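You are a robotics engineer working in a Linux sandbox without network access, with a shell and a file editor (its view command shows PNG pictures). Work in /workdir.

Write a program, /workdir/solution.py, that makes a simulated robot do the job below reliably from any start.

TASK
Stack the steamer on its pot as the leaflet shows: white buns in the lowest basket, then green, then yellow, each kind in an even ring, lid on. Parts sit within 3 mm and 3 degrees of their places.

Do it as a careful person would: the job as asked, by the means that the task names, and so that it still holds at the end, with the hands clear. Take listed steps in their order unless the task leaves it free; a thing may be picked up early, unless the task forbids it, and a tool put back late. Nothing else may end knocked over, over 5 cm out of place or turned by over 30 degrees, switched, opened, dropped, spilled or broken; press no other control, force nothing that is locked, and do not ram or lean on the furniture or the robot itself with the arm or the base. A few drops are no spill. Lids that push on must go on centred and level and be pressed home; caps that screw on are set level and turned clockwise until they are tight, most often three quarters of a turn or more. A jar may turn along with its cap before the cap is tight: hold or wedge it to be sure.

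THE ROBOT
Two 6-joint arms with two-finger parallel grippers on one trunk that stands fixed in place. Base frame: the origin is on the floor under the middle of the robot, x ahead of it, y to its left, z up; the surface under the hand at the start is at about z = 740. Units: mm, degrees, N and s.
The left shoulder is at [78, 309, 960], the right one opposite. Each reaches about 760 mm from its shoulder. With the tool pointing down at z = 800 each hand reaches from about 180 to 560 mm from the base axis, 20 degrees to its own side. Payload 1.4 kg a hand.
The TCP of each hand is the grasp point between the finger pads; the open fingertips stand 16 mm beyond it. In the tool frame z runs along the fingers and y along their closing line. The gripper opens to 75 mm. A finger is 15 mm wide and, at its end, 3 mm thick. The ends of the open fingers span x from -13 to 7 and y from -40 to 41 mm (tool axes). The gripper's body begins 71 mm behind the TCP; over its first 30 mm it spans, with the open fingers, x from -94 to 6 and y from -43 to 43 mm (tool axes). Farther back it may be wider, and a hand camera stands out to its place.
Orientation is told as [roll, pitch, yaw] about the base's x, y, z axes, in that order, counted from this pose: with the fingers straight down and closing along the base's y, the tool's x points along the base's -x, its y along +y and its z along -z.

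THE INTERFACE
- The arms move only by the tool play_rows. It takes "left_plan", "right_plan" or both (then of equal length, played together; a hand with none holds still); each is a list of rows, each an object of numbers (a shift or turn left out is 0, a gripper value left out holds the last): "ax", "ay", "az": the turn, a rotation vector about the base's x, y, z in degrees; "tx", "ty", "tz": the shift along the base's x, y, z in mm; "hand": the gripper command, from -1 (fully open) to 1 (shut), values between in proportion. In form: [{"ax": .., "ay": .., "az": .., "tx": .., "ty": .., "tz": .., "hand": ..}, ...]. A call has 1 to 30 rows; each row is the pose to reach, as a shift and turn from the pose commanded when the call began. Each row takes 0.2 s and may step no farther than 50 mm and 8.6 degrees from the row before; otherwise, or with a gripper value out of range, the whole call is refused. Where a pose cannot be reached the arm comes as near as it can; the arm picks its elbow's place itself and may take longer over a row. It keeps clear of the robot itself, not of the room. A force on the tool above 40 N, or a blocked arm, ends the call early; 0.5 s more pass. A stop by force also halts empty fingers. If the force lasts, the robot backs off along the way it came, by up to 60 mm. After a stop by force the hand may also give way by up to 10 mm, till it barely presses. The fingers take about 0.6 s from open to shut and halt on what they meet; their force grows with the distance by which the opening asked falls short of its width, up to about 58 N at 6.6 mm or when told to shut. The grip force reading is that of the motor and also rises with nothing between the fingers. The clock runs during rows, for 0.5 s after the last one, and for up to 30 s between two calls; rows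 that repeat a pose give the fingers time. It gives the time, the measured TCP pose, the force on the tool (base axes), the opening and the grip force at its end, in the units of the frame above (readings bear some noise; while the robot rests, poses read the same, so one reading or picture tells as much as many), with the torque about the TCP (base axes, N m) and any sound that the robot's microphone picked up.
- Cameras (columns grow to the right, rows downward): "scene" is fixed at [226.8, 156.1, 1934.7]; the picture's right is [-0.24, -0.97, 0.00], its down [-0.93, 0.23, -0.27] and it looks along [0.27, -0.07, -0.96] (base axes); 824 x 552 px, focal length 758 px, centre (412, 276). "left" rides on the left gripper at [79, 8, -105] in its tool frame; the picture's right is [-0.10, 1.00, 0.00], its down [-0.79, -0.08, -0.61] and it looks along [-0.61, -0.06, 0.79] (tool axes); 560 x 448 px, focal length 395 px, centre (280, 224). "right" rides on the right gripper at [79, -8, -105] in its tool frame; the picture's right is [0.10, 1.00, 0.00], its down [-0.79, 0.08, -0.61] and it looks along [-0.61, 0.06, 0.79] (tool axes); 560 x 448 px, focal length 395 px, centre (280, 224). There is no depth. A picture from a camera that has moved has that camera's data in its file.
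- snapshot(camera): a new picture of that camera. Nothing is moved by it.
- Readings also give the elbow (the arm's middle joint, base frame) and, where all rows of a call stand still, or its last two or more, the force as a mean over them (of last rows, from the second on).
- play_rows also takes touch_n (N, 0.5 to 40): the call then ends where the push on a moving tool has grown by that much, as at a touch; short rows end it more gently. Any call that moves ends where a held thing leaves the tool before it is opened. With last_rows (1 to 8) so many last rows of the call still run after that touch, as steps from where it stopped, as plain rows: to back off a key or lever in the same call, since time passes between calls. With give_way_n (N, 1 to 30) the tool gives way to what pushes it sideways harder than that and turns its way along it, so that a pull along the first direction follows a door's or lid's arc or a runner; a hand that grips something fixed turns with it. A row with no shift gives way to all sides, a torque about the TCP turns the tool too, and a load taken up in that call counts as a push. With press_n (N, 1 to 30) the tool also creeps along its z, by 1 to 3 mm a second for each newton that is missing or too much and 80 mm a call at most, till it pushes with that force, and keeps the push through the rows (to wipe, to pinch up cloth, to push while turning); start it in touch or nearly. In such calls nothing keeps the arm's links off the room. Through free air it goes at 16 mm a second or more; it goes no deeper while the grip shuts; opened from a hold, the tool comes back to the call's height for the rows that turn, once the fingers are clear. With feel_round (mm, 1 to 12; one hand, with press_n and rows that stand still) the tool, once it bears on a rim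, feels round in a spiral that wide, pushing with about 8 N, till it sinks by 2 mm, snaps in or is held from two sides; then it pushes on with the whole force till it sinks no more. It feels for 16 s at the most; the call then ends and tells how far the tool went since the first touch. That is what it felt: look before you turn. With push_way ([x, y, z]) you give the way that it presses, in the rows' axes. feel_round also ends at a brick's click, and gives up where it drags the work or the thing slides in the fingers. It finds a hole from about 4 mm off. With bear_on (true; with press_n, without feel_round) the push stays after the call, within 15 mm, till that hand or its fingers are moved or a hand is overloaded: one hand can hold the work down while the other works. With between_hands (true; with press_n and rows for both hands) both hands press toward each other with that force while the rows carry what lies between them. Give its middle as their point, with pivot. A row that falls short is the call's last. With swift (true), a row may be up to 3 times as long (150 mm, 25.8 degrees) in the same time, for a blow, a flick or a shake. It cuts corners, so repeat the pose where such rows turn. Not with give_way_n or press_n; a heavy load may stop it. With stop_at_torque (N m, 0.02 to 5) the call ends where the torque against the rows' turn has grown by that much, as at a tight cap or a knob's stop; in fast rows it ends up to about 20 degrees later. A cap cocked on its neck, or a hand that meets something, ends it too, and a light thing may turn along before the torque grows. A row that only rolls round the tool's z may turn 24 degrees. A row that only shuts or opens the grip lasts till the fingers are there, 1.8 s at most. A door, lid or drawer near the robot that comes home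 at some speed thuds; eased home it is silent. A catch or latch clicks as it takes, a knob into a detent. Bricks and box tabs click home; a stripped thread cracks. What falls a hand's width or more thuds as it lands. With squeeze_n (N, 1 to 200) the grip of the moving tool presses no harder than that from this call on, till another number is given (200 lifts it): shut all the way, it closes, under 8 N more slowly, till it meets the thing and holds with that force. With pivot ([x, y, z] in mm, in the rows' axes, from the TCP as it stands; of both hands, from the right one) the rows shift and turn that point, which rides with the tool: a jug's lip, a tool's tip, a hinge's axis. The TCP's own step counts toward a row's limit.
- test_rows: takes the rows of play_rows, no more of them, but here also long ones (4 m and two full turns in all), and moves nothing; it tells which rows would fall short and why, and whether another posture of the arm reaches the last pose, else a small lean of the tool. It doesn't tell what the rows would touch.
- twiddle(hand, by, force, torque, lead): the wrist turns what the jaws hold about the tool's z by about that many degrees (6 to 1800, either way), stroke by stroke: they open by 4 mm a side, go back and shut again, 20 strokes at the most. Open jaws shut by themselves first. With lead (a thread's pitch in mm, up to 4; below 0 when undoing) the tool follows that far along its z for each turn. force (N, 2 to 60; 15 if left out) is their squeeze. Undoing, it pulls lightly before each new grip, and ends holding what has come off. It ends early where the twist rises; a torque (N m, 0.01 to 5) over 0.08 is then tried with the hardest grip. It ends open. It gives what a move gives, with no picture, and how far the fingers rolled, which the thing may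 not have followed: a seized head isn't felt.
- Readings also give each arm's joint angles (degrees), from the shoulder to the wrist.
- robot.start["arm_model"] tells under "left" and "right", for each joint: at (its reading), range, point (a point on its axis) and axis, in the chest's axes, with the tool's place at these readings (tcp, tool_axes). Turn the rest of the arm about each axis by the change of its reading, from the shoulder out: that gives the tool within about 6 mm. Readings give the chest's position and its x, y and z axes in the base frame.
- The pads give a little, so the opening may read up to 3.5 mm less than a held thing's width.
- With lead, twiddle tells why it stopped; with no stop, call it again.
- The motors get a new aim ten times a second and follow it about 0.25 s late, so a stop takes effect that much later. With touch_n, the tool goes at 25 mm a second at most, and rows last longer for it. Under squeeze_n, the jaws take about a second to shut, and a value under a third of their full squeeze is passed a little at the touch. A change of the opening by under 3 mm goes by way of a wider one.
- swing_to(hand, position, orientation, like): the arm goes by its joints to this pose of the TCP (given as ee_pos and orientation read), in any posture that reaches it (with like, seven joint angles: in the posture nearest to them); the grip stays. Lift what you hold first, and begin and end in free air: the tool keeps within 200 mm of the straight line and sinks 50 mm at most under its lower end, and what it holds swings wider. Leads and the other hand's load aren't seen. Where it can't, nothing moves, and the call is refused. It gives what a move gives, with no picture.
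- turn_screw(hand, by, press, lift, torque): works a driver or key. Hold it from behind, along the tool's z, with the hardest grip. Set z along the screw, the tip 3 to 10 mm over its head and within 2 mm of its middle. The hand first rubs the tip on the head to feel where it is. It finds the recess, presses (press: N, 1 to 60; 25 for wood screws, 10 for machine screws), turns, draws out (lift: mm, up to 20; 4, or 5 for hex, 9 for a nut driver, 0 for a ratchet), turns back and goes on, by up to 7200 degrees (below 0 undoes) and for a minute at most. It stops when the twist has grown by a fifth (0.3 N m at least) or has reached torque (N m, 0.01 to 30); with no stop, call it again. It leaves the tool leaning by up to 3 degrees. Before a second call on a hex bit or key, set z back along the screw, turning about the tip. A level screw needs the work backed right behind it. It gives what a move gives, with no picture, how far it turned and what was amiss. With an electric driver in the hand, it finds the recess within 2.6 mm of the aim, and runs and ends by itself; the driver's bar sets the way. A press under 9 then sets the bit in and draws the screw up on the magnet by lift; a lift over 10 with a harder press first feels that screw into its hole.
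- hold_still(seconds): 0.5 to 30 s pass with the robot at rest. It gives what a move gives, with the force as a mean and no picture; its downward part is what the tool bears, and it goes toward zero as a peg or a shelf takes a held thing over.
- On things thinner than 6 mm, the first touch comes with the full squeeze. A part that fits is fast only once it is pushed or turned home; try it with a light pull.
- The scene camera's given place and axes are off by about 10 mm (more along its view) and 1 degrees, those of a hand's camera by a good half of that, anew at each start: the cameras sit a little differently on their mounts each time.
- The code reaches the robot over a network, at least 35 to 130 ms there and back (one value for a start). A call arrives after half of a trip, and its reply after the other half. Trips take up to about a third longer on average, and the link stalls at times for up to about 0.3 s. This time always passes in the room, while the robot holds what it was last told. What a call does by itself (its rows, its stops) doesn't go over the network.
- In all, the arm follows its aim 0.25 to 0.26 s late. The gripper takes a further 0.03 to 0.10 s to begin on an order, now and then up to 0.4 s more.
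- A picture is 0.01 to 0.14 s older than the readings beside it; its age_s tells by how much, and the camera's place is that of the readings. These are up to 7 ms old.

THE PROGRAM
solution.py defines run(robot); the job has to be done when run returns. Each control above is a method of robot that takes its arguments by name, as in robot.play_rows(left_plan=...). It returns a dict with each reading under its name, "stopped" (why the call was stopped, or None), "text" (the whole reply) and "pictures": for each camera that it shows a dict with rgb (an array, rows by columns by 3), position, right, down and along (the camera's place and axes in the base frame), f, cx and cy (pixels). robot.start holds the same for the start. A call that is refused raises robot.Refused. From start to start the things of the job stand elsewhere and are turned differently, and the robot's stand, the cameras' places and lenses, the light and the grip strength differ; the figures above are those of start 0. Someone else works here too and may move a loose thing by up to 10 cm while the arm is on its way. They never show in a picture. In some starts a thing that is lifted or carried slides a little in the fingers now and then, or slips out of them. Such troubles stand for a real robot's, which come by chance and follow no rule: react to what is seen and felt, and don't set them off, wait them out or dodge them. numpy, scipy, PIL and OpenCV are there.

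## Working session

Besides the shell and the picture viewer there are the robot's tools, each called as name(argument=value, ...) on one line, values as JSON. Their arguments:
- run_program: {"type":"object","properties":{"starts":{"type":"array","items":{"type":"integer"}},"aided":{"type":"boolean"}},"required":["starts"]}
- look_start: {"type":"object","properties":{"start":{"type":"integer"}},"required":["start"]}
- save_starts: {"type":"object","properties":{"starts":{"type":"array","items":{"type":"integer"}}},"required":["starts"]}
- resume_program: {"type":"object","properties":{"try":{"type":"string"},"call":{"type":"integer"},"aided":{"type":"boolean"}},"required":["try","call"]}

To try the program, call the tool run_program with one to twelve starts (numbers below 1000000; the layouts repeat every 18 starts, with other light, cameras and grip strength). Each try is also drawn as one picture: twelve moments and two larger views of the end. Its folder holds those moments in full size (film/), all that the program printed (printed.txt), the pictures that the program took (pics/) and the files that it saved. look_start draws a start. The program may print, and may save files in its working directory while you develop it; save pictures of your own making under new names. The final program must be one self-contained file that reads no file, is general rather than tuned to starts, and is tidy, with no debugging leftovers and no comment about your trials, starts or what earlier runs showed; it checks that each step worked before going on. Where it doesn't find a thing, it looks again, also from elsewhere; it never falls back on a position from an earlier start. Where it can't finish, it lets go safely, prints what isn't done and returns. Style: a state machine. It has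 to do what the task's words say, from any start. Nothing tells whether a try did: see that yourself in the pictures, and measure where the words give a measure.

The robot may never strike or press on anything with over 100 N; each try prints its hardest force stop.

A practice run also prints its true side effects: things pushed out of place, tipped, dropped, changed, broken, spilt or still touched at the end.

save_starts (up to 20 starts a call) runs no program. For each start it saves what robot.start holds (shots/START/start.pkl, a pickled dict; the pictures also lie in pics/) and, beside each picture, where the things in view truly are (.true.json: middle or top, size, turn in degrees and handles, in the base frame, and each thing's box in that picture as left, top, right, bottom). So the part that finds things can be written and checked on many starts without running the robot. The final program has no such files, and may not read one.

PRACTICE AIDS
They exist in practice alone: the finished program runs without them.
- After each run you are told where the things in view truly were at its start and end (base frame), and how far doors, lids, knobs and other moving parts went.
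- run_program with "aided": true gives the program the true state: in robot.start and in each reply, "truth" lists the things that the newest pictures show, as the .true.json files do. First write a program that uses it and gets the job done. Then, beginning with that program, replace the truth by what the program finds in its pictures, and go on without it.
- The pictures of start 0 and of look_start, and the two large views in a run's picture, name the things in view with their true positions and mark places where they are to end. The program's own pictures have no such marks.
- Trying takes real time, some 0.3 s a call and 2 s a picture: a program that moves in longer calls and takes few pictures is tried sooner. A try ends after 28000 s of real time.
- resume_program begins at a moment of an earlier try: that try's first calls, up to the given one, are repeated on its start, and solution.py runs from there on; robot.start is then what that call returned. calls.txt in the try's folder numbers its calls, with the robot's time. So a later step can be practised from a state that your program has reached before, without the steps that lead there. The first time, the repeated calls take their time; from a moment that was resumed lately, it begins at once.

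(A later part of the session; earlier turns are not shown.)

```bash
cd /workdir; cat dev/src/a_head.py dev/src/b_vision.py
```

```text
"""Stacks a bamboo steamer on its pot and fills it as its leaflet shows.

The arms' readings are some degrees off, so every picture of a known part
refines a model of each arm's error, and every grasp and set-down is aimed
from a picture taken just before it. Units: mm, degrees, N.
"""
import cv2
import numpy as np
from scipy.spatial.transform import Rotation

UP = np.array([0.0, 0.0, 1.0])
TOOL_DOWN = np.diag([-1.0, 1.0, -1.0])
HANDS = ("left", "right")

# The parts. Outlines are (radius, height) pairs.
TABLE_Z = 740.0
TRAY_FLOOR = 4.0
POT_HEIGHT, POT_RIM = 75.0, (63.5, 81.0)
BASKET_HEIGHT, BASKET_RIM = 54.0, (64.0, 70.0)
BUN_OUTLINE = np.array([(11.1, 0), (13.8, 1.5), (15.6, 4), (16.6, 7), (16.8, 10), (16.1, 13.5),
                        (14.5, 17), (11.9, 20.6), (8.6, 23.8), (3.3, 28.7)], float)
DUMPLING_OUTLINE = np.array([(13, 0), (14.5, 2), (15.4, 7), (15.4, 25), (3, 30)], float)
OUTLINES = {"white": BUN_OUTLINE, "green": BUN_OUTLINE, "yellow": DUMPLING_OUTLINE}
BUN_MIDDLE = 13.0
TRAY_SIDE, TRAY_HEIGHT = 300.0, 12.0
FOOT, BASKET_DEPTH = 6.0, 43.5
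LID_EDGE, LID_HEIGHT = 22.0, 51.0
POT_HANDLE_DROP, POT_HANDLE_TUBE = 17.2, 4.2
POT_HANDLE = dict(start=80.0, reach=107.8, half=27.9, corner=14.2)
WAISTS = {"white": 10.0, "green": 10.0, "yellow": 15.0}
RIMS = {"pot": POT_RIM, "basket": BASKET_RIM}
MIDDLES = {"pot": POT_HEIGHT, "basket": BASKET_HEIGHT, "lid": LID_EDGE, **dict.fromkeys(OUTLINES, BUN_MIDDLE)}

# The leaflet: each basket's kind of bun, their number and their ring's radius.
LAYERS = (("white", 5, 38.2), ("green", 5, 38.2), ("yellow", 4, 34.8))

# The robot. A finger's edge is (x, thickness, z) in the tool's frame.
FINGER_EDGE = np.array([(6.1, 21.5, -45.8), (5.7, 7.5, -11.2), (6.0, 2.4, 16.1), (4.8, 0, 16),
                        (-7.9, 0, 15.8), (-45, 1.6, -29.1)])
LINK_MASSES = (1.2, 1.0, 0.5, 0.9)
ELBOW_RANGE = (6.0, 140.0)


# ---------------------------------------------------------------- geometry

def turn(rotvec):
    """Matrix of a rotation vector in degrees."""
    return Rotation.from_rotvec(rotvec, degrees=True).as_matrix()


def about(axis, degrees):
    """Matrices of turns about the x, y or z axis."""
    a = np.radians(degrees)
    i, j = (axis + 1) % 3, (axis + 2) % 3
    matrix = np.zeros(np.shape(a) + (3, 3))
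    matrix[..., axis, axis] = 1
    matrix[..., i, i] = matrix[..., j, j] = np.cos(a)
    matrix[..., j, i], matrix[..., i, j] = np.sin(a), -np.sin(a)
    return matrix


def apply(matrices, vectors):
    return (matrices @ np.asarray(vectors)[..., None])[..., 0]


def rotvec_of(matrix):
    return Rotation.from_matrix(matrix).as_rotvec(degrees=True)


def tool_axes(yaw, lean, roll=0.0):
    """Tool orientation whose fingers lean from the vertical toward the heading yaw."""
    return about(2, yaw) @ about(1, -lean) @ about(0, roll) @ TOOL_DOWN


def tilt_to(axis):
    """The least turn that takes the vertical to an axis."""
    across = np.cross(UP, axis)
    return turn(np.degrees(np.arctan2(np.linalg.norm(across), axis[2])) * unit(across + 1e-12))


def unit(v):
    return v / np.linalg.norm(v, axis=-1, keepdims=True)


def heading(degrees):
    a = np.radians(degrees)
    return np.stack([np.cos(a), np.sin(a), np.zeros_like(a)], -1)


def bearing(v):
    return float(np.degrees(np.arctan2(v[1], v[0])))


def wrap(angle, period=360.0):
    return (angle + period / 2) % period - period / 2


def ramp(x, low, high):
    return np.clip((x - low) / (high - low), 0.0, 1.0)


# ---------------------------------------------------------------- pictures

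def log_colours(rgb):
    """Brightness, red over green and green over blue, as logarithms."""
    log = np.log(cv2.GaussianBlur(rgb, (0, 0), 0.9) + 8.0)
    return np.dstack([log[..., 1], log[..., 0] - log[..., 1], log[..., 1] - log[..., 2]])


def table_grey(colours):
    """The commonest light neutral colour, which is the table's."""
    light, red, yellow = colours[::3, ::3].reshape(-1, 3).T
    neutral = (light > 4.45) & (abs(red) < 0.2) & (abs(yellow) < 0.2) & (red - yellow > -0.12)
    if neutral.sum() < 300:
        return np.array([5.0, 0.0, 0.05], np.float32)
    return np.median(np.c_[light, red, yellow][neutral], axis=0)


class View:
    """One picture with the pose of its camera."""

    def __init__(self, picture, grey=None):
        self.rgb = np.asarray(picture["rgb"], np.float32)
        self.f = picture["f"]
        self.centre = np.array([picture["cx"], picture["cy"]]) - 0.5
        self.position = np.array(picture["position"], float)
        axes = np.c_[picture["right"], picture["down"], picture["along"]]
        self.axes = Rotation.from_matrix(axes).as_matrix()
        colours = log_colours(self.rgb)
        self.grey = table_grey(colours) if grey is None else grey
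        self.colours = colours - self.grey
        self.light = np.ascontiguousarray(self.colours[..., 0])
        self.free = np.pad(np.ones(np.subtract(self.light.shape, 6), np.float32), 3)
        self._likeness = {}

    def project(self, points):
        local = (points - self.position) @ self.axes
        return local[..., :2] / np.maximum(local[..., 2:], 1.0) * self.f + self.centre

    def rays(self, pixels):
        flat = (pixels - self.centre) / self.f
        return unit(np.concatenate([flat, np.ones_like(flat[..., :1])], -1) @ self.axes.T)

    def on_plane(self, pixels, z):
        rays = self.rays(pixels)
        return self.position + rays * (z - self.position[2]) / np.minimum(rays[..., 2:], -1e-3)

    @staticmethod
    def sample(image, pixels):
        pixels = np.atleast_2d(pixels).astype(np.float32)
        grid = pixels.reshape(pixels.shape[0], -1, 2)
        values = cv2.remap(image, grid[..., 0], grid[..., 1], cv2.INTER_LINEAR)
        return values.reshape(pixels.shape[:-1] + image.shape[2:])

    def _hull(self, points):
        pixels = np.clip(np.rint(self.project(points)), -20000, 20000).astype(np.int32)
        return cv2.fillConvexPoly(np.zeros_like(self.free), cv2.convexHull(pixels), 1.0)

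    def hide(self, *hulls):
        """Leaves out of all fits what the hulls of these sets of points cover."""
        self.free = self.free * (1 - cv2.dilate(np.max([self._hull(points) for points in hulls], 0), np.ones((7, 7))))

    def keep(self, points):
        self.free = self.free * self._hull(points)

    def sees(self, points):
        """Which points fall on a part of the picture that the hand does not hide."""
        return self.sample(self.free, self.project(points)) > 0.99

    def likeness(self, kind):
        """How much each pixel looks like this kind of thing, from 0 to 1."""
        if kind not in self._likeness:
            light, red, yellow = np.moveaxis(self.colours, -1, 0)
            if kind == "green":
                like = np.minimum(ramp(yellow, 0.15, 0.38), ramp(-red, 0.02, 0.14))
            elif kind == "yellow":
                off_bamboo = yellow - 1.9 * red
                dough = ramp(off_bamboo, 0.08, 0.26) * ramp(red, -0.06, 0.0) * ramp(yellow, 0.2, 0.34)
                like = np.maximum(dough, ramp(-off_bamboo, 0.08, 0.18) * ramp(red, 0.14, 0.22))
            elif kind == "white":
                neutral = ramp(red, -0.16, -0.04) * ramp(-red - yellow, -0.42, -0.24) * ramp(light, -1.0, -0.6)
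                like = neutral * (0.3 + 0.7 * ramp(red + yellow + 0.12 * light, -0.04, 0.14))
            else:
                like = ramp(red, 0.04, 0.11) * ramp(yellow - red, 0.0, 0.08)
            self._likeness[kind] = like.astype(np.float32)
        return self._likeness[kind]


STEP = 0.5


def scan_lines(pixels, normals, reach):
    offsets = np.arange(-round(reach / STEP), round(reach / STEP) + 1) * STEP
    return offsets, pixels[:, None] + offsets[None, :, None] * normals[:, None]


def slope(profiles, sigma=1.0):
    """Smoothed derivative of sampled lines, per pixel."""
    x = np.arange(-6, 7) * STEP
    kernel = x * np.exp(-x * x / (2 * sigma * sigma))
    kernel /= (kernel * x).sum()
    return cv2.filter2D(profiles, -1, kernel[None].astype(np.float32), borderType=cv2.BORDER_REPLICATE)


def strongest(offsets, response, reach):
    """Offset and height of the best peak on each line; nearer peaks are preferred."""
    weighted = response * np.exp(-0.5 * (offsets / reach) ** 2) * (abs(offsets) <= reach)
    peak = (response[:, 1:-1] >= response[:, :-2]) & (response[:, 1:-1] >= response[:, 2:])
    index = np.argmax(weighted[:, 1:-1] * peak, axis=1) + 1
    rows = np.arange(len(response))
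    before, at, after = (response[rows, index + k] for k in (-1, 0, 1))
    shift = np.clip(0.5 * (before - after) / np.minimum(before - 2 * at + after, -1e-9), -1, 1)
    found = peak[rows, index - 1] & (abs(offsets[index]) <= reach)
    return offsets[index] + shift * STEP, at * found


def colour_edge(view, pixels, normals, reach, polarity=0):
    """The strongest colour step along each normal; polarity 1 wants it to get brighter."""
    offsets, lines = scan_lines(pixels, normals, reach + 3)
    rgb = view.sample(view.rgb, lines)
    change = slope(rgb, 0.9)
    size = np.linalg.norm(change, axis=2) / (np.linalg.norm(rgb, axis=2).mean(1, keepdims=True) + 40)
    size = size * (np.reshape(polarity, (-1, 1)) * change.sum(2) >= 0)
    found, strength = strongest(offsets, size, reach)
    clear = view.sample(view.free, pixels + found[:, None] * normals) > 0.99
    return found, ramp(strength, 0.004, 0.02) * clear


class Fit:
    """Where a round part stands in a picture, and how well its edges were found."""

    def __init__(self, origin, axis):
        self.origin = np.array(origin, float)
        self.axis = np.array(axis, float)
        self.information = np.zeros((6, 6))
        self.support = 0.0
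        self.seen = 0.0


def fit_edges(view, fit, contour, search, reaches, shift_sd, tilt_sd):
    """Moves a fit till its contour lies on the edges that search finds near it."""
    start, prior = fit.origin.copy(), 1 / np.r_[np.broadcast_to(shift_sd, 3), [np.radians(tilt_sd)] * 3] ** 2
    tilted = np.zeros(3)
    for reach in reaches:
        points, outward = contour(fit)
        pixels = view.project(points)
        local = (points - view.position) @ view.axes
        normals = unit((outward @ view.axes)[:, :2])
        pull = np.c_[normals, -(normals * local[:, :2]).sum(1) / local[:, 2]] * view.f / local[:, 2:]
        pull = pull @ view.axes.T
        jacobian = np.c_[pull, np.cross(points - fit.origin, pull)]
        offsets, quality = search(pixels, normals, reach)
        state = np.r_[fit.origin - start, tilted]
        step = np.zeros(6)
        for scale in np.geomspace(max(reach / 2, 1.0), max(reach / 5, 0.7), 4):
            weight = quality / (1 + ((offsets - jacobian @ step) / scale) ** 2) ** 2
            information = jacobian.T @ (jacobian * weight[:, None]) / (4 * scale ** 2)
            gradient = jacobian.T @ (weight * offsets) / (4 * scale ** 2) - prior * state
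            step = np.linalg.solve(information + np.diag(prior), gradient)
        fit.origin = fit.origin + step[:3]
        fit.axis = turn(np.degrees(step[3:])) @ fit.axis
        tilted += step[3:]
    visible = view.sample(view.free, pixels) > 0.99
    agree = quality * (abs(offsets - jacobian @ step) < 1.3)
    fit.information, fit.seen = information, visible.mean()
    fit.support = agree.sum() / max(visible.sum(), 1)
    return fit


# ---------------------------------------------------------------- buns

def bun_contour(view, kind, fit, count=56):
    """Points on a bun's outline as the camera sees it, with their outward normals."""
    outline = OUTLINES[kind]
    sight = fit.origin - view.position
    distance = np.linalg.norm(sight)
    sight = sight / distance
    across = unit(np.cross(sight, view.axes[:, 1]))
    angles = np.linspace(0, 2 * np.pi, count, endpoint=False)[:, None]
    outward = unit(np.cos(angles) * across + np.sin(angles) * np.cross(sight, across) - sight * 16 / distance)
    up = outward @ fit.axis
    radial = unit(outward - up[:, None] * fit.axis + 1e-9)
    extent = np.outer((outward * radial).sum(1), outline[:, 0]) + np.outer(up, outline[:, 1])
    radius, height = outline[np.argmax(extent, axis=1)].T
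    return fit.origin + radial * radius[:, None] + np.outer(height - BUN_MIDDLE, fit.axis), outward


def fit_bun(view, kind, middle, axis=UP, shift_sd=25.0, tilt_sd=0.01, reaches=None):
    like = view.likeness(kind)

    def search(pixels, normals, reach):
        offsets, lines = scan_lines(pixels, normals, reach + 3)
        found, strength = strongest(offsets, -slope(view.sample(like, lines), 1.4), reach)
        edge = pixels + found[:, None] * normals
        quality = ramp(strength, 0.012, 0.04) * (view.sample(view.free, edge) > 0.99)
        if reach > 3:
            return found, quality
        finer, sharp = colour_edge(view, edge, normals, 1.5)
        return found + finer * (sharp > 0.5), quality

    size = 17 * view.f / np.linalg.norm(middle - view.position)
    reaches = reaches or (max(0.4 * size, 5), max(0.25 * size, 4), max(0.12 * size, 3.5), 3, 3)
    return fit_edges(view, Fit(middle, axis), lambda fit: bun_contour(view, kind, fit), search,
                     reaches, shift_sd, tilt_sd)


def bun_spots(view, kind, z, stride=3):
    """Bun-sized blobs of a kind's colour whose middles would lie at height z, best first."""
    rows, columns = view.free.shape
    pixels = np.stack(np.meshgrid(np.arange(0, columns, stride), np.arange(0, rows, stride)), -1).astype(float)
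    points = view.on_plane(pixels, z)
    depth = (points - view.position) @ view.axes[:, 2]
    size = np.clip(17 * view.f / np.maximum(depth, 1), 4, 90)
    sums = cv2.integral(np.dstack([view.likeness(kind) * view.free, view.free]))

    def mean(offset, half):
        low, high = (np.clip(np.rint(pixels + (offset + side * half) * size[..., None] + 0.5).astype(int),
                             0, [columns, rows]) for side in (-1, 1))
        total = (sums[high[..., 1], high[..., 0]] + sums[low[..., 1], low[..., 0]]
                 - sums[low[..., 1], high[..., 0]] - sums[high[..., 1], low[..., 0]])
        return total[..., 0] / np.maximum(total[..., 1], 1e-3), total[..., 1] / (2 * half * size) ** 2

    inside, shown = mean(np.zeros(2), 0.62)
    around = np.sort([mean(1.45 * way[:2], 0.2)[0] for way in heading(np.arange(0, 360, 30.0))], axis=0)
    score = (inside - 0.5 * around[8] - 0.5 * around.mean(0)) * ramp(shown, 0.4, 0.9)
    score = (score * (inside > 0.45) * (size > 4.5)).astype(np.float32)
    spots = []
    while len(spots) < 10 and score.max() > 0.09:
        at = np.unravel_index(np.argmax(score), score.shape)
        spots.append(points[at])
        score[np.linalg.norm(pixels - pixels[at], axis=-1) < 1.3 * size[at]] = 0
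    return spots


def has_colour(view, kind, fit):
    """Whether the inside of a fitted outline has the kind's colours."""
    edge = view.project(bun_contour(view, kind, fit, 24)[0])
    middle = edge.mean(0)
    pixels = np.concatenate([middle + share * (edge - middle) for share in (0.25, 0.45, 0.65, 0.8)])
    pixels = pixels[view.sample(view.free, pixels) > 0.99]
    if len(pixels) < 20:
        return False
    light, red, yellow = view.sample(view.colours, pixels).T
    like = view.sample(view.likeness(kind), pixels)
    if kind == "white":
        return np.median(like) > 0.55 and np.percentile(light, 80) > -0.1
    if kind == "yellow":
        return like.mean() > 0.55 and (yellow - 1.9 * red > 0.15).mean() > 0.1
    return like.mean() > 0.7


def find_buns(view, kind, z, wanted, slack=0.2, least_seen=0.55):
    """Fits of all buns of a kind that stand about height z."""
    fits = []
    for spot in filter(wanted, bun_spots(view, kind, z + BUN_MIDDLE)):
        fit = fit_bun(view, kind, spot)
        nearness = np.linalg.norm(fit.origin - view.position) / np.linalg.norm(spot - view.position)
        if (fit.seen > least_seen and fit.support > 0.55 and abs(nearness - 1) < slack and has_colour(view, kind, fit)
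                and all(np.linalg.norm(fit.origin - other.origin) > 20 for other in fits)):
            fits.append(fit)
    return fits


# ---------------------------------------------------------------- rims

def circle(view, fit, radius, height=0.0, count=72):
    """Points on a circle about a fit's axis, with the normals of its picture."""
    first = unit(np.cross(fit.axis, [0.3, 1.0, 0.0]))
    angles = np.linspace(0, 2 * np.pi, count, endpoint=False)[:, None]
    radial = np.cos(angles) * first + np.sin(angles) * np.cross(fit.axis, first)
    points = fit.origin + radius * radial + height * fit.axis
    outward = unit(np.cross(np.cross(fit.axis, radial), points - view.position))
    return points, outward * np.sign(((points - fit.origin - height * fit.axis) * outward).sum(1, keepdims=True))


def fit_rim(view, radii, middle, axis=UP, reach=10.0, shift_sd=20.0, tilt_sd=4.0):
    """Fits a flat light ring: roughly by both its edges at once, then by each of them."""
    fit = Fit(middle, axis)

    def band(pixels, normals, reach):
        width = ((view.project(circle(view, fit, radii[1])[0]) - pixels) * normals).sum(1)
        offsets, lines = scan_lines(pixels, normals, reach + 3)
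        beyond = lines + (width[:, None] * normals)[:, None]
        rise = np.tanh(slope(view.sample(view.light, lines), 1.2) / 0.06)
        fall = np.tanh(np.linalg.norm(slope(view.sample(view.colours, beyond), 1.2), axis=2) / 0.06)
        found, strength = strongest(offsets, (rise + 0.6 * fall) * view.sample(view.free, lines), reach)
        return found, ramp(strength, 0.4, 1.1)

    def both(fit):
        return [np.concatenate(pair) for pair in zip(*(circle(view, fit, radius) for radius in radii))]

    def edges(pixels, normals, reach):
        return colour_edge(view, pixels, normals, reach, np.arange(len(pixels)) < len(pixels) // 2)

    fit_edges(view, fit, lambda fit: circle(view, fit, radii[0]), band,
              (reach, reach, max(reach / 2, 4), 4), shift_sd, tilt_sd)
    return fit_edges(view, fit, both, edges, (2.5, 2, 2), shift_sd, tilt_sd)


def rim_spots(view, radii, z, around, span, count, cell=2.5):
    """Places within span of a point where such a ring may lie at height z, best first."""
    steps = np.arange(-span - 95, span + 95, cell)
    points = np.stack(np.broadcast_arrays(around[0] + steps[None], around[1] + steps[:, None], z), -1)
    pixels = view.project(points)
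    light = cv2.GaussianBlur(view.sample(view.light, pixels), (0, 0), 0.7)
    free = cv2.erode(view.sample(view.free, pixels), np.ones((5, 5)))
    slopes = np.stack(np.gradient(light)[::-1])
    slopes *= free / (np.hypot(*slopes) + 0.04)
    grid = np.stack(np.meshgrid(*[np.arange(-38, 39) * cell] * 2))
    radius = np.hypot(*grid) + 1e-6
    score = np.zeros_like(light)
    for scale in (0.9, 0.95, 1.0, 1.05, 1.1):
        ring = sum(sign * np.exp(-0.5 * ((radius - r * scale) / 2.0) ** 2) for sign, r in zip((1, -0.7), radii))
        kernel = (grid / radius * ring / abs(ring).sum()).astype(np.float32)
        score = np.maximum(score, sum(cv2.filter2D(slopes[k], -1, kernel[k], borderType=cv2.BORDER_CONSTANT)
                                      for k in (0, 1)))
    score[np.linalg.norm(points[..., :2] - around[:2], axis=-1) > span] = 0
    spots = []
    while len(spots) < count and score.max() > 0.06:
        at = np.unravel_index(np.argmax(score), score.shape)
        spots.append(points[at])
        score[np.linalg.norm(points - points[at], axis=-1) < 14] = 0
    return spots
```

```bash
cd /workdir; cat dev/src/c_parts.py dev/src/d_arm.py
```

```text
# ---------------------------------------------------------------- fingers, handles and slats

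def fit_shape(view, shape, start, spread, reaches, polarity=1):
    """Fits numbers that give edge pixels and their normals; returns them with the share of edges found."""
    values, nudges = np.array(start, float), np.eye(len(start)) * 1e-2
    prior = 1 / np.square(spread)
    for reach in reaches:
        pixels, normals = shape(values)
        jacobian = np.stack([((shape(values + nudge)[0] - pixels) * normals).sum(1) for nudge in nudges], 1) / 1e-2
        offsets, quality = colour_edge(view, pixels, normals, reach, polarity)
        step = np.zeros(len(values))
        for scale in np.geomspace(max(reach / 2, 1.0), max(reach / 5, 0.6), 4):
            weight = quality / (1 + ((offsets - jacobian @ step) / scale) ** 2) ** 2 / (2 * scale ** 2)
            step = np.linalg.solve(jacobian.T @ (jacobian * weight[:, None]) + np.diag(prior),
                                   jacobian.T @ (weight * offsets) - prior * (values - start))
        values = values + step
    return values, float(np.mean(quality * (abs(offsets - jacobian @ step) < 1.3)))


def along(corners, counts):
    """Points spread over the sides of an open polygon, with each side's direction."""
    shares = [np.arange(1, count + 1)[:, None] / (count + 1) for count in counts]
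    sides = np.diff(corners, axis=0)
    points = np.vstack([corner + share * side for corner, share, side in zip(corners, shares, sides)])
    return points, np.repeat(unit(sides), counts, axis=0)


def finger_edges(width):
    halves = [along(FINGER_EDGE * [1, side, 1] + [0, side * width / 2, 0], (10, 8, 2, 4, 8)) for side in (1, -1)]
    return np.vstack([halves[0][0], halves[1][0]]), np.vstack([halves[0][1], -halves[1][1]])


def fit_mount(view, width):
    """A camera's true place and axes on its hand, from a view posed in the tool's frame."""
    points, directions = finger_edges(width)

    def shape(values):
        moved = [view.project(p @ turn(values[3:]).T + values[:3]) for p in (points, points + 0.01 * directions)]
        return moved[0], unit(moved[1] - moved[0])[:, ::-1] * [-1, 1]

    normals, light = shape(np.zeros(6))[1], view.light
    wide, deep = np.arange(-18, 18.1, 0.9), np.arange(-15, 15.1, 2.5)
    shifts = np.stack(np.meshgrid(wide, wide, deep), -1).reshape(-1, 3) @ view.axes.T
    pixels = view.project(points + shifts[:, None])
    contrast = np.tanh(2 * (view.sample(light, pixels + 3 * normals) - view.sample(light, pixels - 3 * normals)))
    start = np.r_[shifts[np.argmax(contrast.sum(1))], 0, 0, 0]
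    values, support = fit_shape(view, shape, start, (5, 5, 5, 0.4, 0.4, 0.4), (7, 4, 3, 2, 2))
    return (view.position - values[:3]) @ turn(values[3:]), turn(values[3:]).T @ view.axes, support


def hand_hulls(width):
    """Convex sets of tool points that cover what a hand's camera sees of the hand."""
    waist = [(6, 7.5, -11), (6, 0, -11), (-30, 0, -11)]
    root = [(6, 22, -46), (6, 0, -46), (-45, 0, -29), (-45, 12, -35), (6, 26, -75), (6, 0, -75)]
    fingers = [np.vstack([part, waist]) * [1, side, 1] + [0, side * width / 2, 0]
               for part in (FINGER_EDGE[2:5], root) for side in (1, -1)]
    body = np.array([(x, y, z) for x, z in ((-62, -32), (-62, -85), (6, -85)) for y in (-90, 90)], float)
    return fingers + [body]


def tube_edges(view, points, directions, radius):
    """Both edges of a tube in the picture, with their outward normals."""
    outward = unit(np.cross(directions, points - view.position))
    points, outward = np.vstack([points, points]), np.vstack([outward, -outward])
    pixels = view.project(points + radius * outward)
    return pixels, unit(view.project(points + (radius + 0.1) * outward) - pixels)


def tube_contrast(view, points, directions, radius):
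    """How much darker than its surroundings a tube is just inside both its edges, up to 1."""
    pixels, normals = tube_edges(view, points, directions, radius)
    outside, inside = (view.sample(view.light, pixels + side * normals) for side in (2.0, -2.0))
    return np.tanh((outside - inside) / 0.12).reshape(2, -1).min(0)


def bow(start, reach, half, corner):
    """The middle line of a U-shaped handle that reaches along x, with its directions."""
    bends = np.arange(15, 90, 15.0)
    points = np.vstack([np.linspace([start, half, 0], [reach - corner, half, 0], 6),
                        [reach - corner, half - corner, 0] + corner * heading(90 - bends),
                        np.linspace([reach, half - corner, 0], [reach, 0, 0], 4)[:-1]])
    ways = heading(-np.r_[np.zeros(6), bends, np.full(3, 90.0)])
    return [np.vstack([v, v * [1, -1, 1]]) for v in (points, ways)]


def pot_yaw(view, fit):
    """Heading of the line through the pot's handles, or None where they do not show."""
    line, directions = (np.vstack([v, v * [-1, -1, 1]]) for v in bow(**POT_HANDLE))

    def placed(yaw):
        points = fit.origin + line @ about(2, yaw).T - POT_HANDLE_DROP * UP
        over_rim = view.on_plane(view.project(points), fit.origin[2]) - fit.origin
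        shown = view.sees(points) & (np.linalg.norm(over_rim, axis=1) > POT_RIM[1] + 5)
        return points, directions @ about(2, yaw).T, shown

    def outlined(yaw):
        points, ways, shown = placed(yaw)
        return (tube_contrast(view, points, ways, POT_HANDLE_TUBE) * shown).sum()

    yaw = max(np.arange(0, 180, 1.0), key=outlined)
    shown = placed(yaw)[2]
    if outlined(yaw) < 6.0 or shown.sum() < 20:
        return None

    def shape(values):
        points, ways, _ = placed(values[0])
        return tube_edges(view, points[shown], ways[shown], values[1])

    values, support = fit_shape(view, shape, (yaw, POT_HANDLE_TUBE), (2.0, 0.2), (3, 2, 2))
    return values[0] if support > 0.5 else None


def slat_yaw(view, fit):
    """Heading across a basket's slats, or None where they do not show."""
    steps = np.arange(-52, 52.1, 0.8)
    grid = np.stack(np.broadcast_arrays(steps[None], steps[:, None], -BASKET_DEPTH), -1)
    level = tilt_to(fit.axis)
    floor = fit.origin + grid @ level.T
    eye = (view.position - fit.origin) @ level
    at_rim = grid + (eye - grid) * BASKET_DEPTH / (eye[2] + BASKET_DEPTH)
    shown = view.sees(floor) & (np.linalg.norm(at_rim, axis=-1) < 60) & (np.hypot(grid[..., 0], grid[..., 1]) < 52)
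    if shown.sum() < 3500:
        return None
    light = view.sample(view.light, view.project(floor)) * shown
    smooth = cv2.GaussianBlur(light, (0, 0), 8) / (cv2.GaussianBlur(shown.astype(np.float32), (0, 0), 8) + 1e-6)
    detail, places = np.tanh((light - smooth)[shown] / 0.3), grid[shown]

    def striped(yaw):
        across = places @ heading(yaw) + 60
        low, part = across.astype(int), across % 1
        sums, counts = (np.bincount(low, w * (1 - part), 122) + np.bincount(low + 1, w * part, 122)
                        for w in (detail, 1.0))
        return (sums ** 2 / (counts + 3)).sum() / (detail ** 2).sum()

    yaw = max(np.arange(0, 180, 3.0), key=striped)
    near = np.arange(-3, 3.1, 0.5)
    yaw += max(near, key=lambda step: striped(yaw + step))
    curve = np.polyfit(near / 2, [striped(yaw + step) for step in near / 2], 2)
    if curve[2] < 0.3 or curve[0] >= 0:
        return None
    return yaw + float(np.clip(-curve[1] / (2 * curve[0]), -1, 1))


# ---------------------------------------------------------------- the arms

class Kinematics:
    """An arm as a swing, three pitch joints, a side joint and a roll; works on arrays of poses."""

    def __init__(self, model, chest):
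        used = [0, 1, 3, 4, 5, 6]
        points = np.array(model["point"])[used] + chest
        axes = unit(np.array(model["axis"])[used])
        tool = Rotation.from_matrix(np.array(model["tool_axes"]).T).as_matrix()
        tcp = np.array(model["tcp"]) + chest
        wrist = points[4] + axes[4] * ((points[5] - points[4]) @ axes[4])
        self.base = np.r_[points[0, :2], points[1, 2]]
        self.shoulder = np.linalg.norm(points[1] - self.base)
        self.links = np.linalg.norm(np.diff(np.vstack([points[1:4], wrist]), axis=0), axis=1)
        self.tcp = (tcp - wrist) @ tool
        angles = self.angles(tcp, tool)[0]
        swung = about(2, angles[0])
        own = [UP] + [swung[:, 1]] * 3 + [swung @ about(1, angles[1:4].sum())[:, 0], tool[:, 2]]
        travel = np.array(model["range"])[used] - np.array(model["at"])[used, None]
        self.limits = np.sort(angles[:, None] + np.sign((axes * own).sum(1))[:, None] * travel)
        self.limits += [2.0, -2.0]
        self.limits[2] = ELBOW_RANGE

    def angles(self, position, axes):
        """The joint angles for a tool pose, and the millimetres of reach that are left."""
        wrist = position - axes @ self.tcp - self.base
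        swing = np.degrees(np.arctan2(wrist[..., 1], wrist[..., 0]))
        local = about(2, -swing) @ axes
        pitch = np.arctan2(local[..., 0, 2], local[..., 2, 2]) % (2 * np.pi)
        upper, fore, last = self.links
        out = np.hypot(wrist[..., 0], wrist[..., 1]) - self.shoulder - last * np.sin(pitch)
        up = wrist[..., 2] - last * np.cos(pitch)
        span = np.hypot(out, up)
        bend = np.arccos(np.clip((span ** 2 - upper ** 2 - fore ** 2) / (2 * upper * fore), -1, 1))
        lift = np.arctan2(out, up) - np.arctan2(fore * np.sin(bend), upper + fore * np.cos(bend))
        others = [lift, bend, pitch - lift - bend, -np.arcsin(local[..., 1, 2]),
                  np.arctan2(local[..., 1, 0], local[..., 1, 1])]
        return np.stack([swing] + [np.degrees(a) for a in others], -1), upper + fore - span

    def chain(self, angles):
        """Shoulder, elbow, forearm's end, wrist and TCP, with the tool's axes."""
        swung = about(2, angles[..., 0])
        points = [self.base + self.shoulder * swung[..., 0]]
        for k, length in enumerate(self.links):
            link = swung @ about(1, angles[..., 1:k + 2].sum(-1))
            points.append(points[-1] + length * link[..., 2])
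        axes = link @ about(0, angles[..., 4]) @ about(2, angles[..., 5])
        return np.stack(points + [points[-1] + axes @ self.tcp], -2), axes

    def weights(self, angles):
        """The torques of the arm's own weight on the pitch and side joints, in N m."""
        points, axes = self.chain(angles)
        shoulder, elbow, end, wrist, _ = np.moveaxis(points, -2, 0)
        middles = [(shoulder + elbow) / 2, (elbow + end) / 2, wrist, wrist + 75 * axes[..., 2]]
        swung = about(2, angles[..., 0])
        side = (swung @ about(1, angles[..., 1:4].sum(-1)))[..., 0]
        joints = [(shoulder, swung[..., 1]), (elbow, swung[..., 1]), (end, swung[..., 1]), (wrist, side)]
        return np.stack([sum((np.cross(middle - point, -0.0098 * mass * UP) * axis).sum(-1)
                             for middle, mass in list(zip(middles, LINK_MASSES))[k:])
                         for k, (point, axis) in enumerate(joints)], -1)


class Belief:
    """A Kalman filter over the arms' errors and the places of the things."""

    def __init__(self):
        self.mean, self.cov = np.zeros(0), np.zeros((0, 0))

    def add(self, mean, spread):
        indices = len(self.mean) + np.arange(len(mean))
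        self.mean, self.cov = np.r_[self.mean, mean], np.pad(self.cov, (0, len(mean)))
        self.loosen(indices, spread)
        return indices

    def loosen(self, indices, spread):
        self.cov[indices, indices] += np.square(spread)

    def fade(self, indices, kept, spread):
        """Forgets part of what is known of errors that wander."""
        self.mean[indices] *= kept
        self.cov[indices] *= kept[:, None]
        self.cov[:, indices] *= kept
        self.loosen(indices, spread * np.sqrt(1 - kept ** 2))

    def correct(self, indices, misfit, noise, gate=np.inf):
        """Takes in a measurement unless its surprise, which is returned, passes the gate.

        misfit maps rows of the indexed values to rows of differences that should be zero.
        """
        start = values = self.mean[indices]
        nudges = np.vstack([np.zeros(len(indices)), 1e-3 * np.eye(len(indices))])
        for _ in range(2):
            rows = misfit(values + nudges)
            slopes = (rows[1:] - rows[0]).T / 1e-3
            error = rows[0] + slopes @ (start - values)
            shared = self.cov[:, indices] @ slopes.T
            weight = np.linalg.inv(slopes @ shared[indices] + noise)
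            step = -shared @ weight @ error
            values = start + step[indices]
        surprise = float(error @ weight @ error)
        if surprise < gate:
            self.mean = self.mean + step
            self.cov = self.cov - shared @ weight @ shared.T
            self.cov = (self.cov + self.cov.T) / 2
        return surprise


class ArmModel:
    """Where a tool truly is, given its joint readings and the believed errors.

    The errors are joint offsets, their wandering part, sag per N m, the mount's
    tilt and shift, and a twist of the tool.
    """

    WANDER = np.array([0.07, 0.07, 0.09, 0.13, 0.13, 0.13])

    def __init__(self, kinematics, belief, angles):
        self.kinematics, self.belief, self.angles_seen = kinematics, belief, angles
        self.indices = belief.add(np.r_[np.zeros(12), 0.1, 0.2, 0.7, 0.7, np.zeros(8)],
                                  np.r_[2.5, 2.5, 2.5, 3.5, 2.5, 2.5, self.WANDER, 0.1, 0.15, 0.5, 0.5,
                                        0.6, 1.0, 25, 25, 25, 0.6, 0.6, 0.6])
        read = kinematics.chain(angles)[0][-1]
        belief.correct(self.indices, lambda errors: self.tool(angles, errors)[0] - read, 12.0 ** 2 * np.eye(3))

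    def arrive(self, angles):
        self.belief.fade(self.indices[6:12], np.exp(-(abs(angles - self.angles_seen) + 0.3) / 15), self.WANDER)
        self.angles_seen = angles

    @staticmethod
    def _frames(errors):
        return (about(0, errors[..., 16]) @ about(1, errors[..., 17]),
                about(0, errors[..., 21]) @ about(1, errors[..., 22]) @ about(2, errors[..., 23]))

    def links(self, angles, errors=None):
        """The true points of the chain and the true axes of the tool."""
        errors = self.belief.mean[self.indices] if errors is None else errors
        true = angles + errors[..., :6] + errors[..., 6:12]
        true[..., 1:5] += errors[..., 12:16] * self.kinematics.weights(angles)
        points, axes = self.kinematics.chain(true)
        (tilt, twist), base = self._frames(errors), self.kinematics.base
        return base + (points - base) @ np.swapaxes(tilt, -1, -2) + errors[..., None, 18:21], tilt @ axes @ twist

    def tool(self, angles, errors=None):
        points, axes = self.links(angles, errors)
        return points[..., -1, :], axes

    def solve(self, position, axes):
        """The readings at which the tool truly has a pose, and the room left to reach and joint limits."""
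        errors, kinematics = self.belief.mean[self.indices], self.kinematics
        tilt, twist = self._frames(errors)
        true, spare = kinematics.angles(kinematics.base + (position - errors[18:21] - kinematics.base) @ tilt,
                                        tilt.T @ axes @ twist.T)
        sagged = true - errors[:6] - errors[6:12]
        angles = sagged.copy()
        for _ in range(2):
            angles[..., 1:5] = sagged[..., 1:5] - errors[12:16] * kinematics.weights(angles)
        room = np.minimum(angles - kinematics.limits[:, 0], kinematics.limits[:, 1] - angles)
        return angles, np.minimum(spare, room.min(-1))
```

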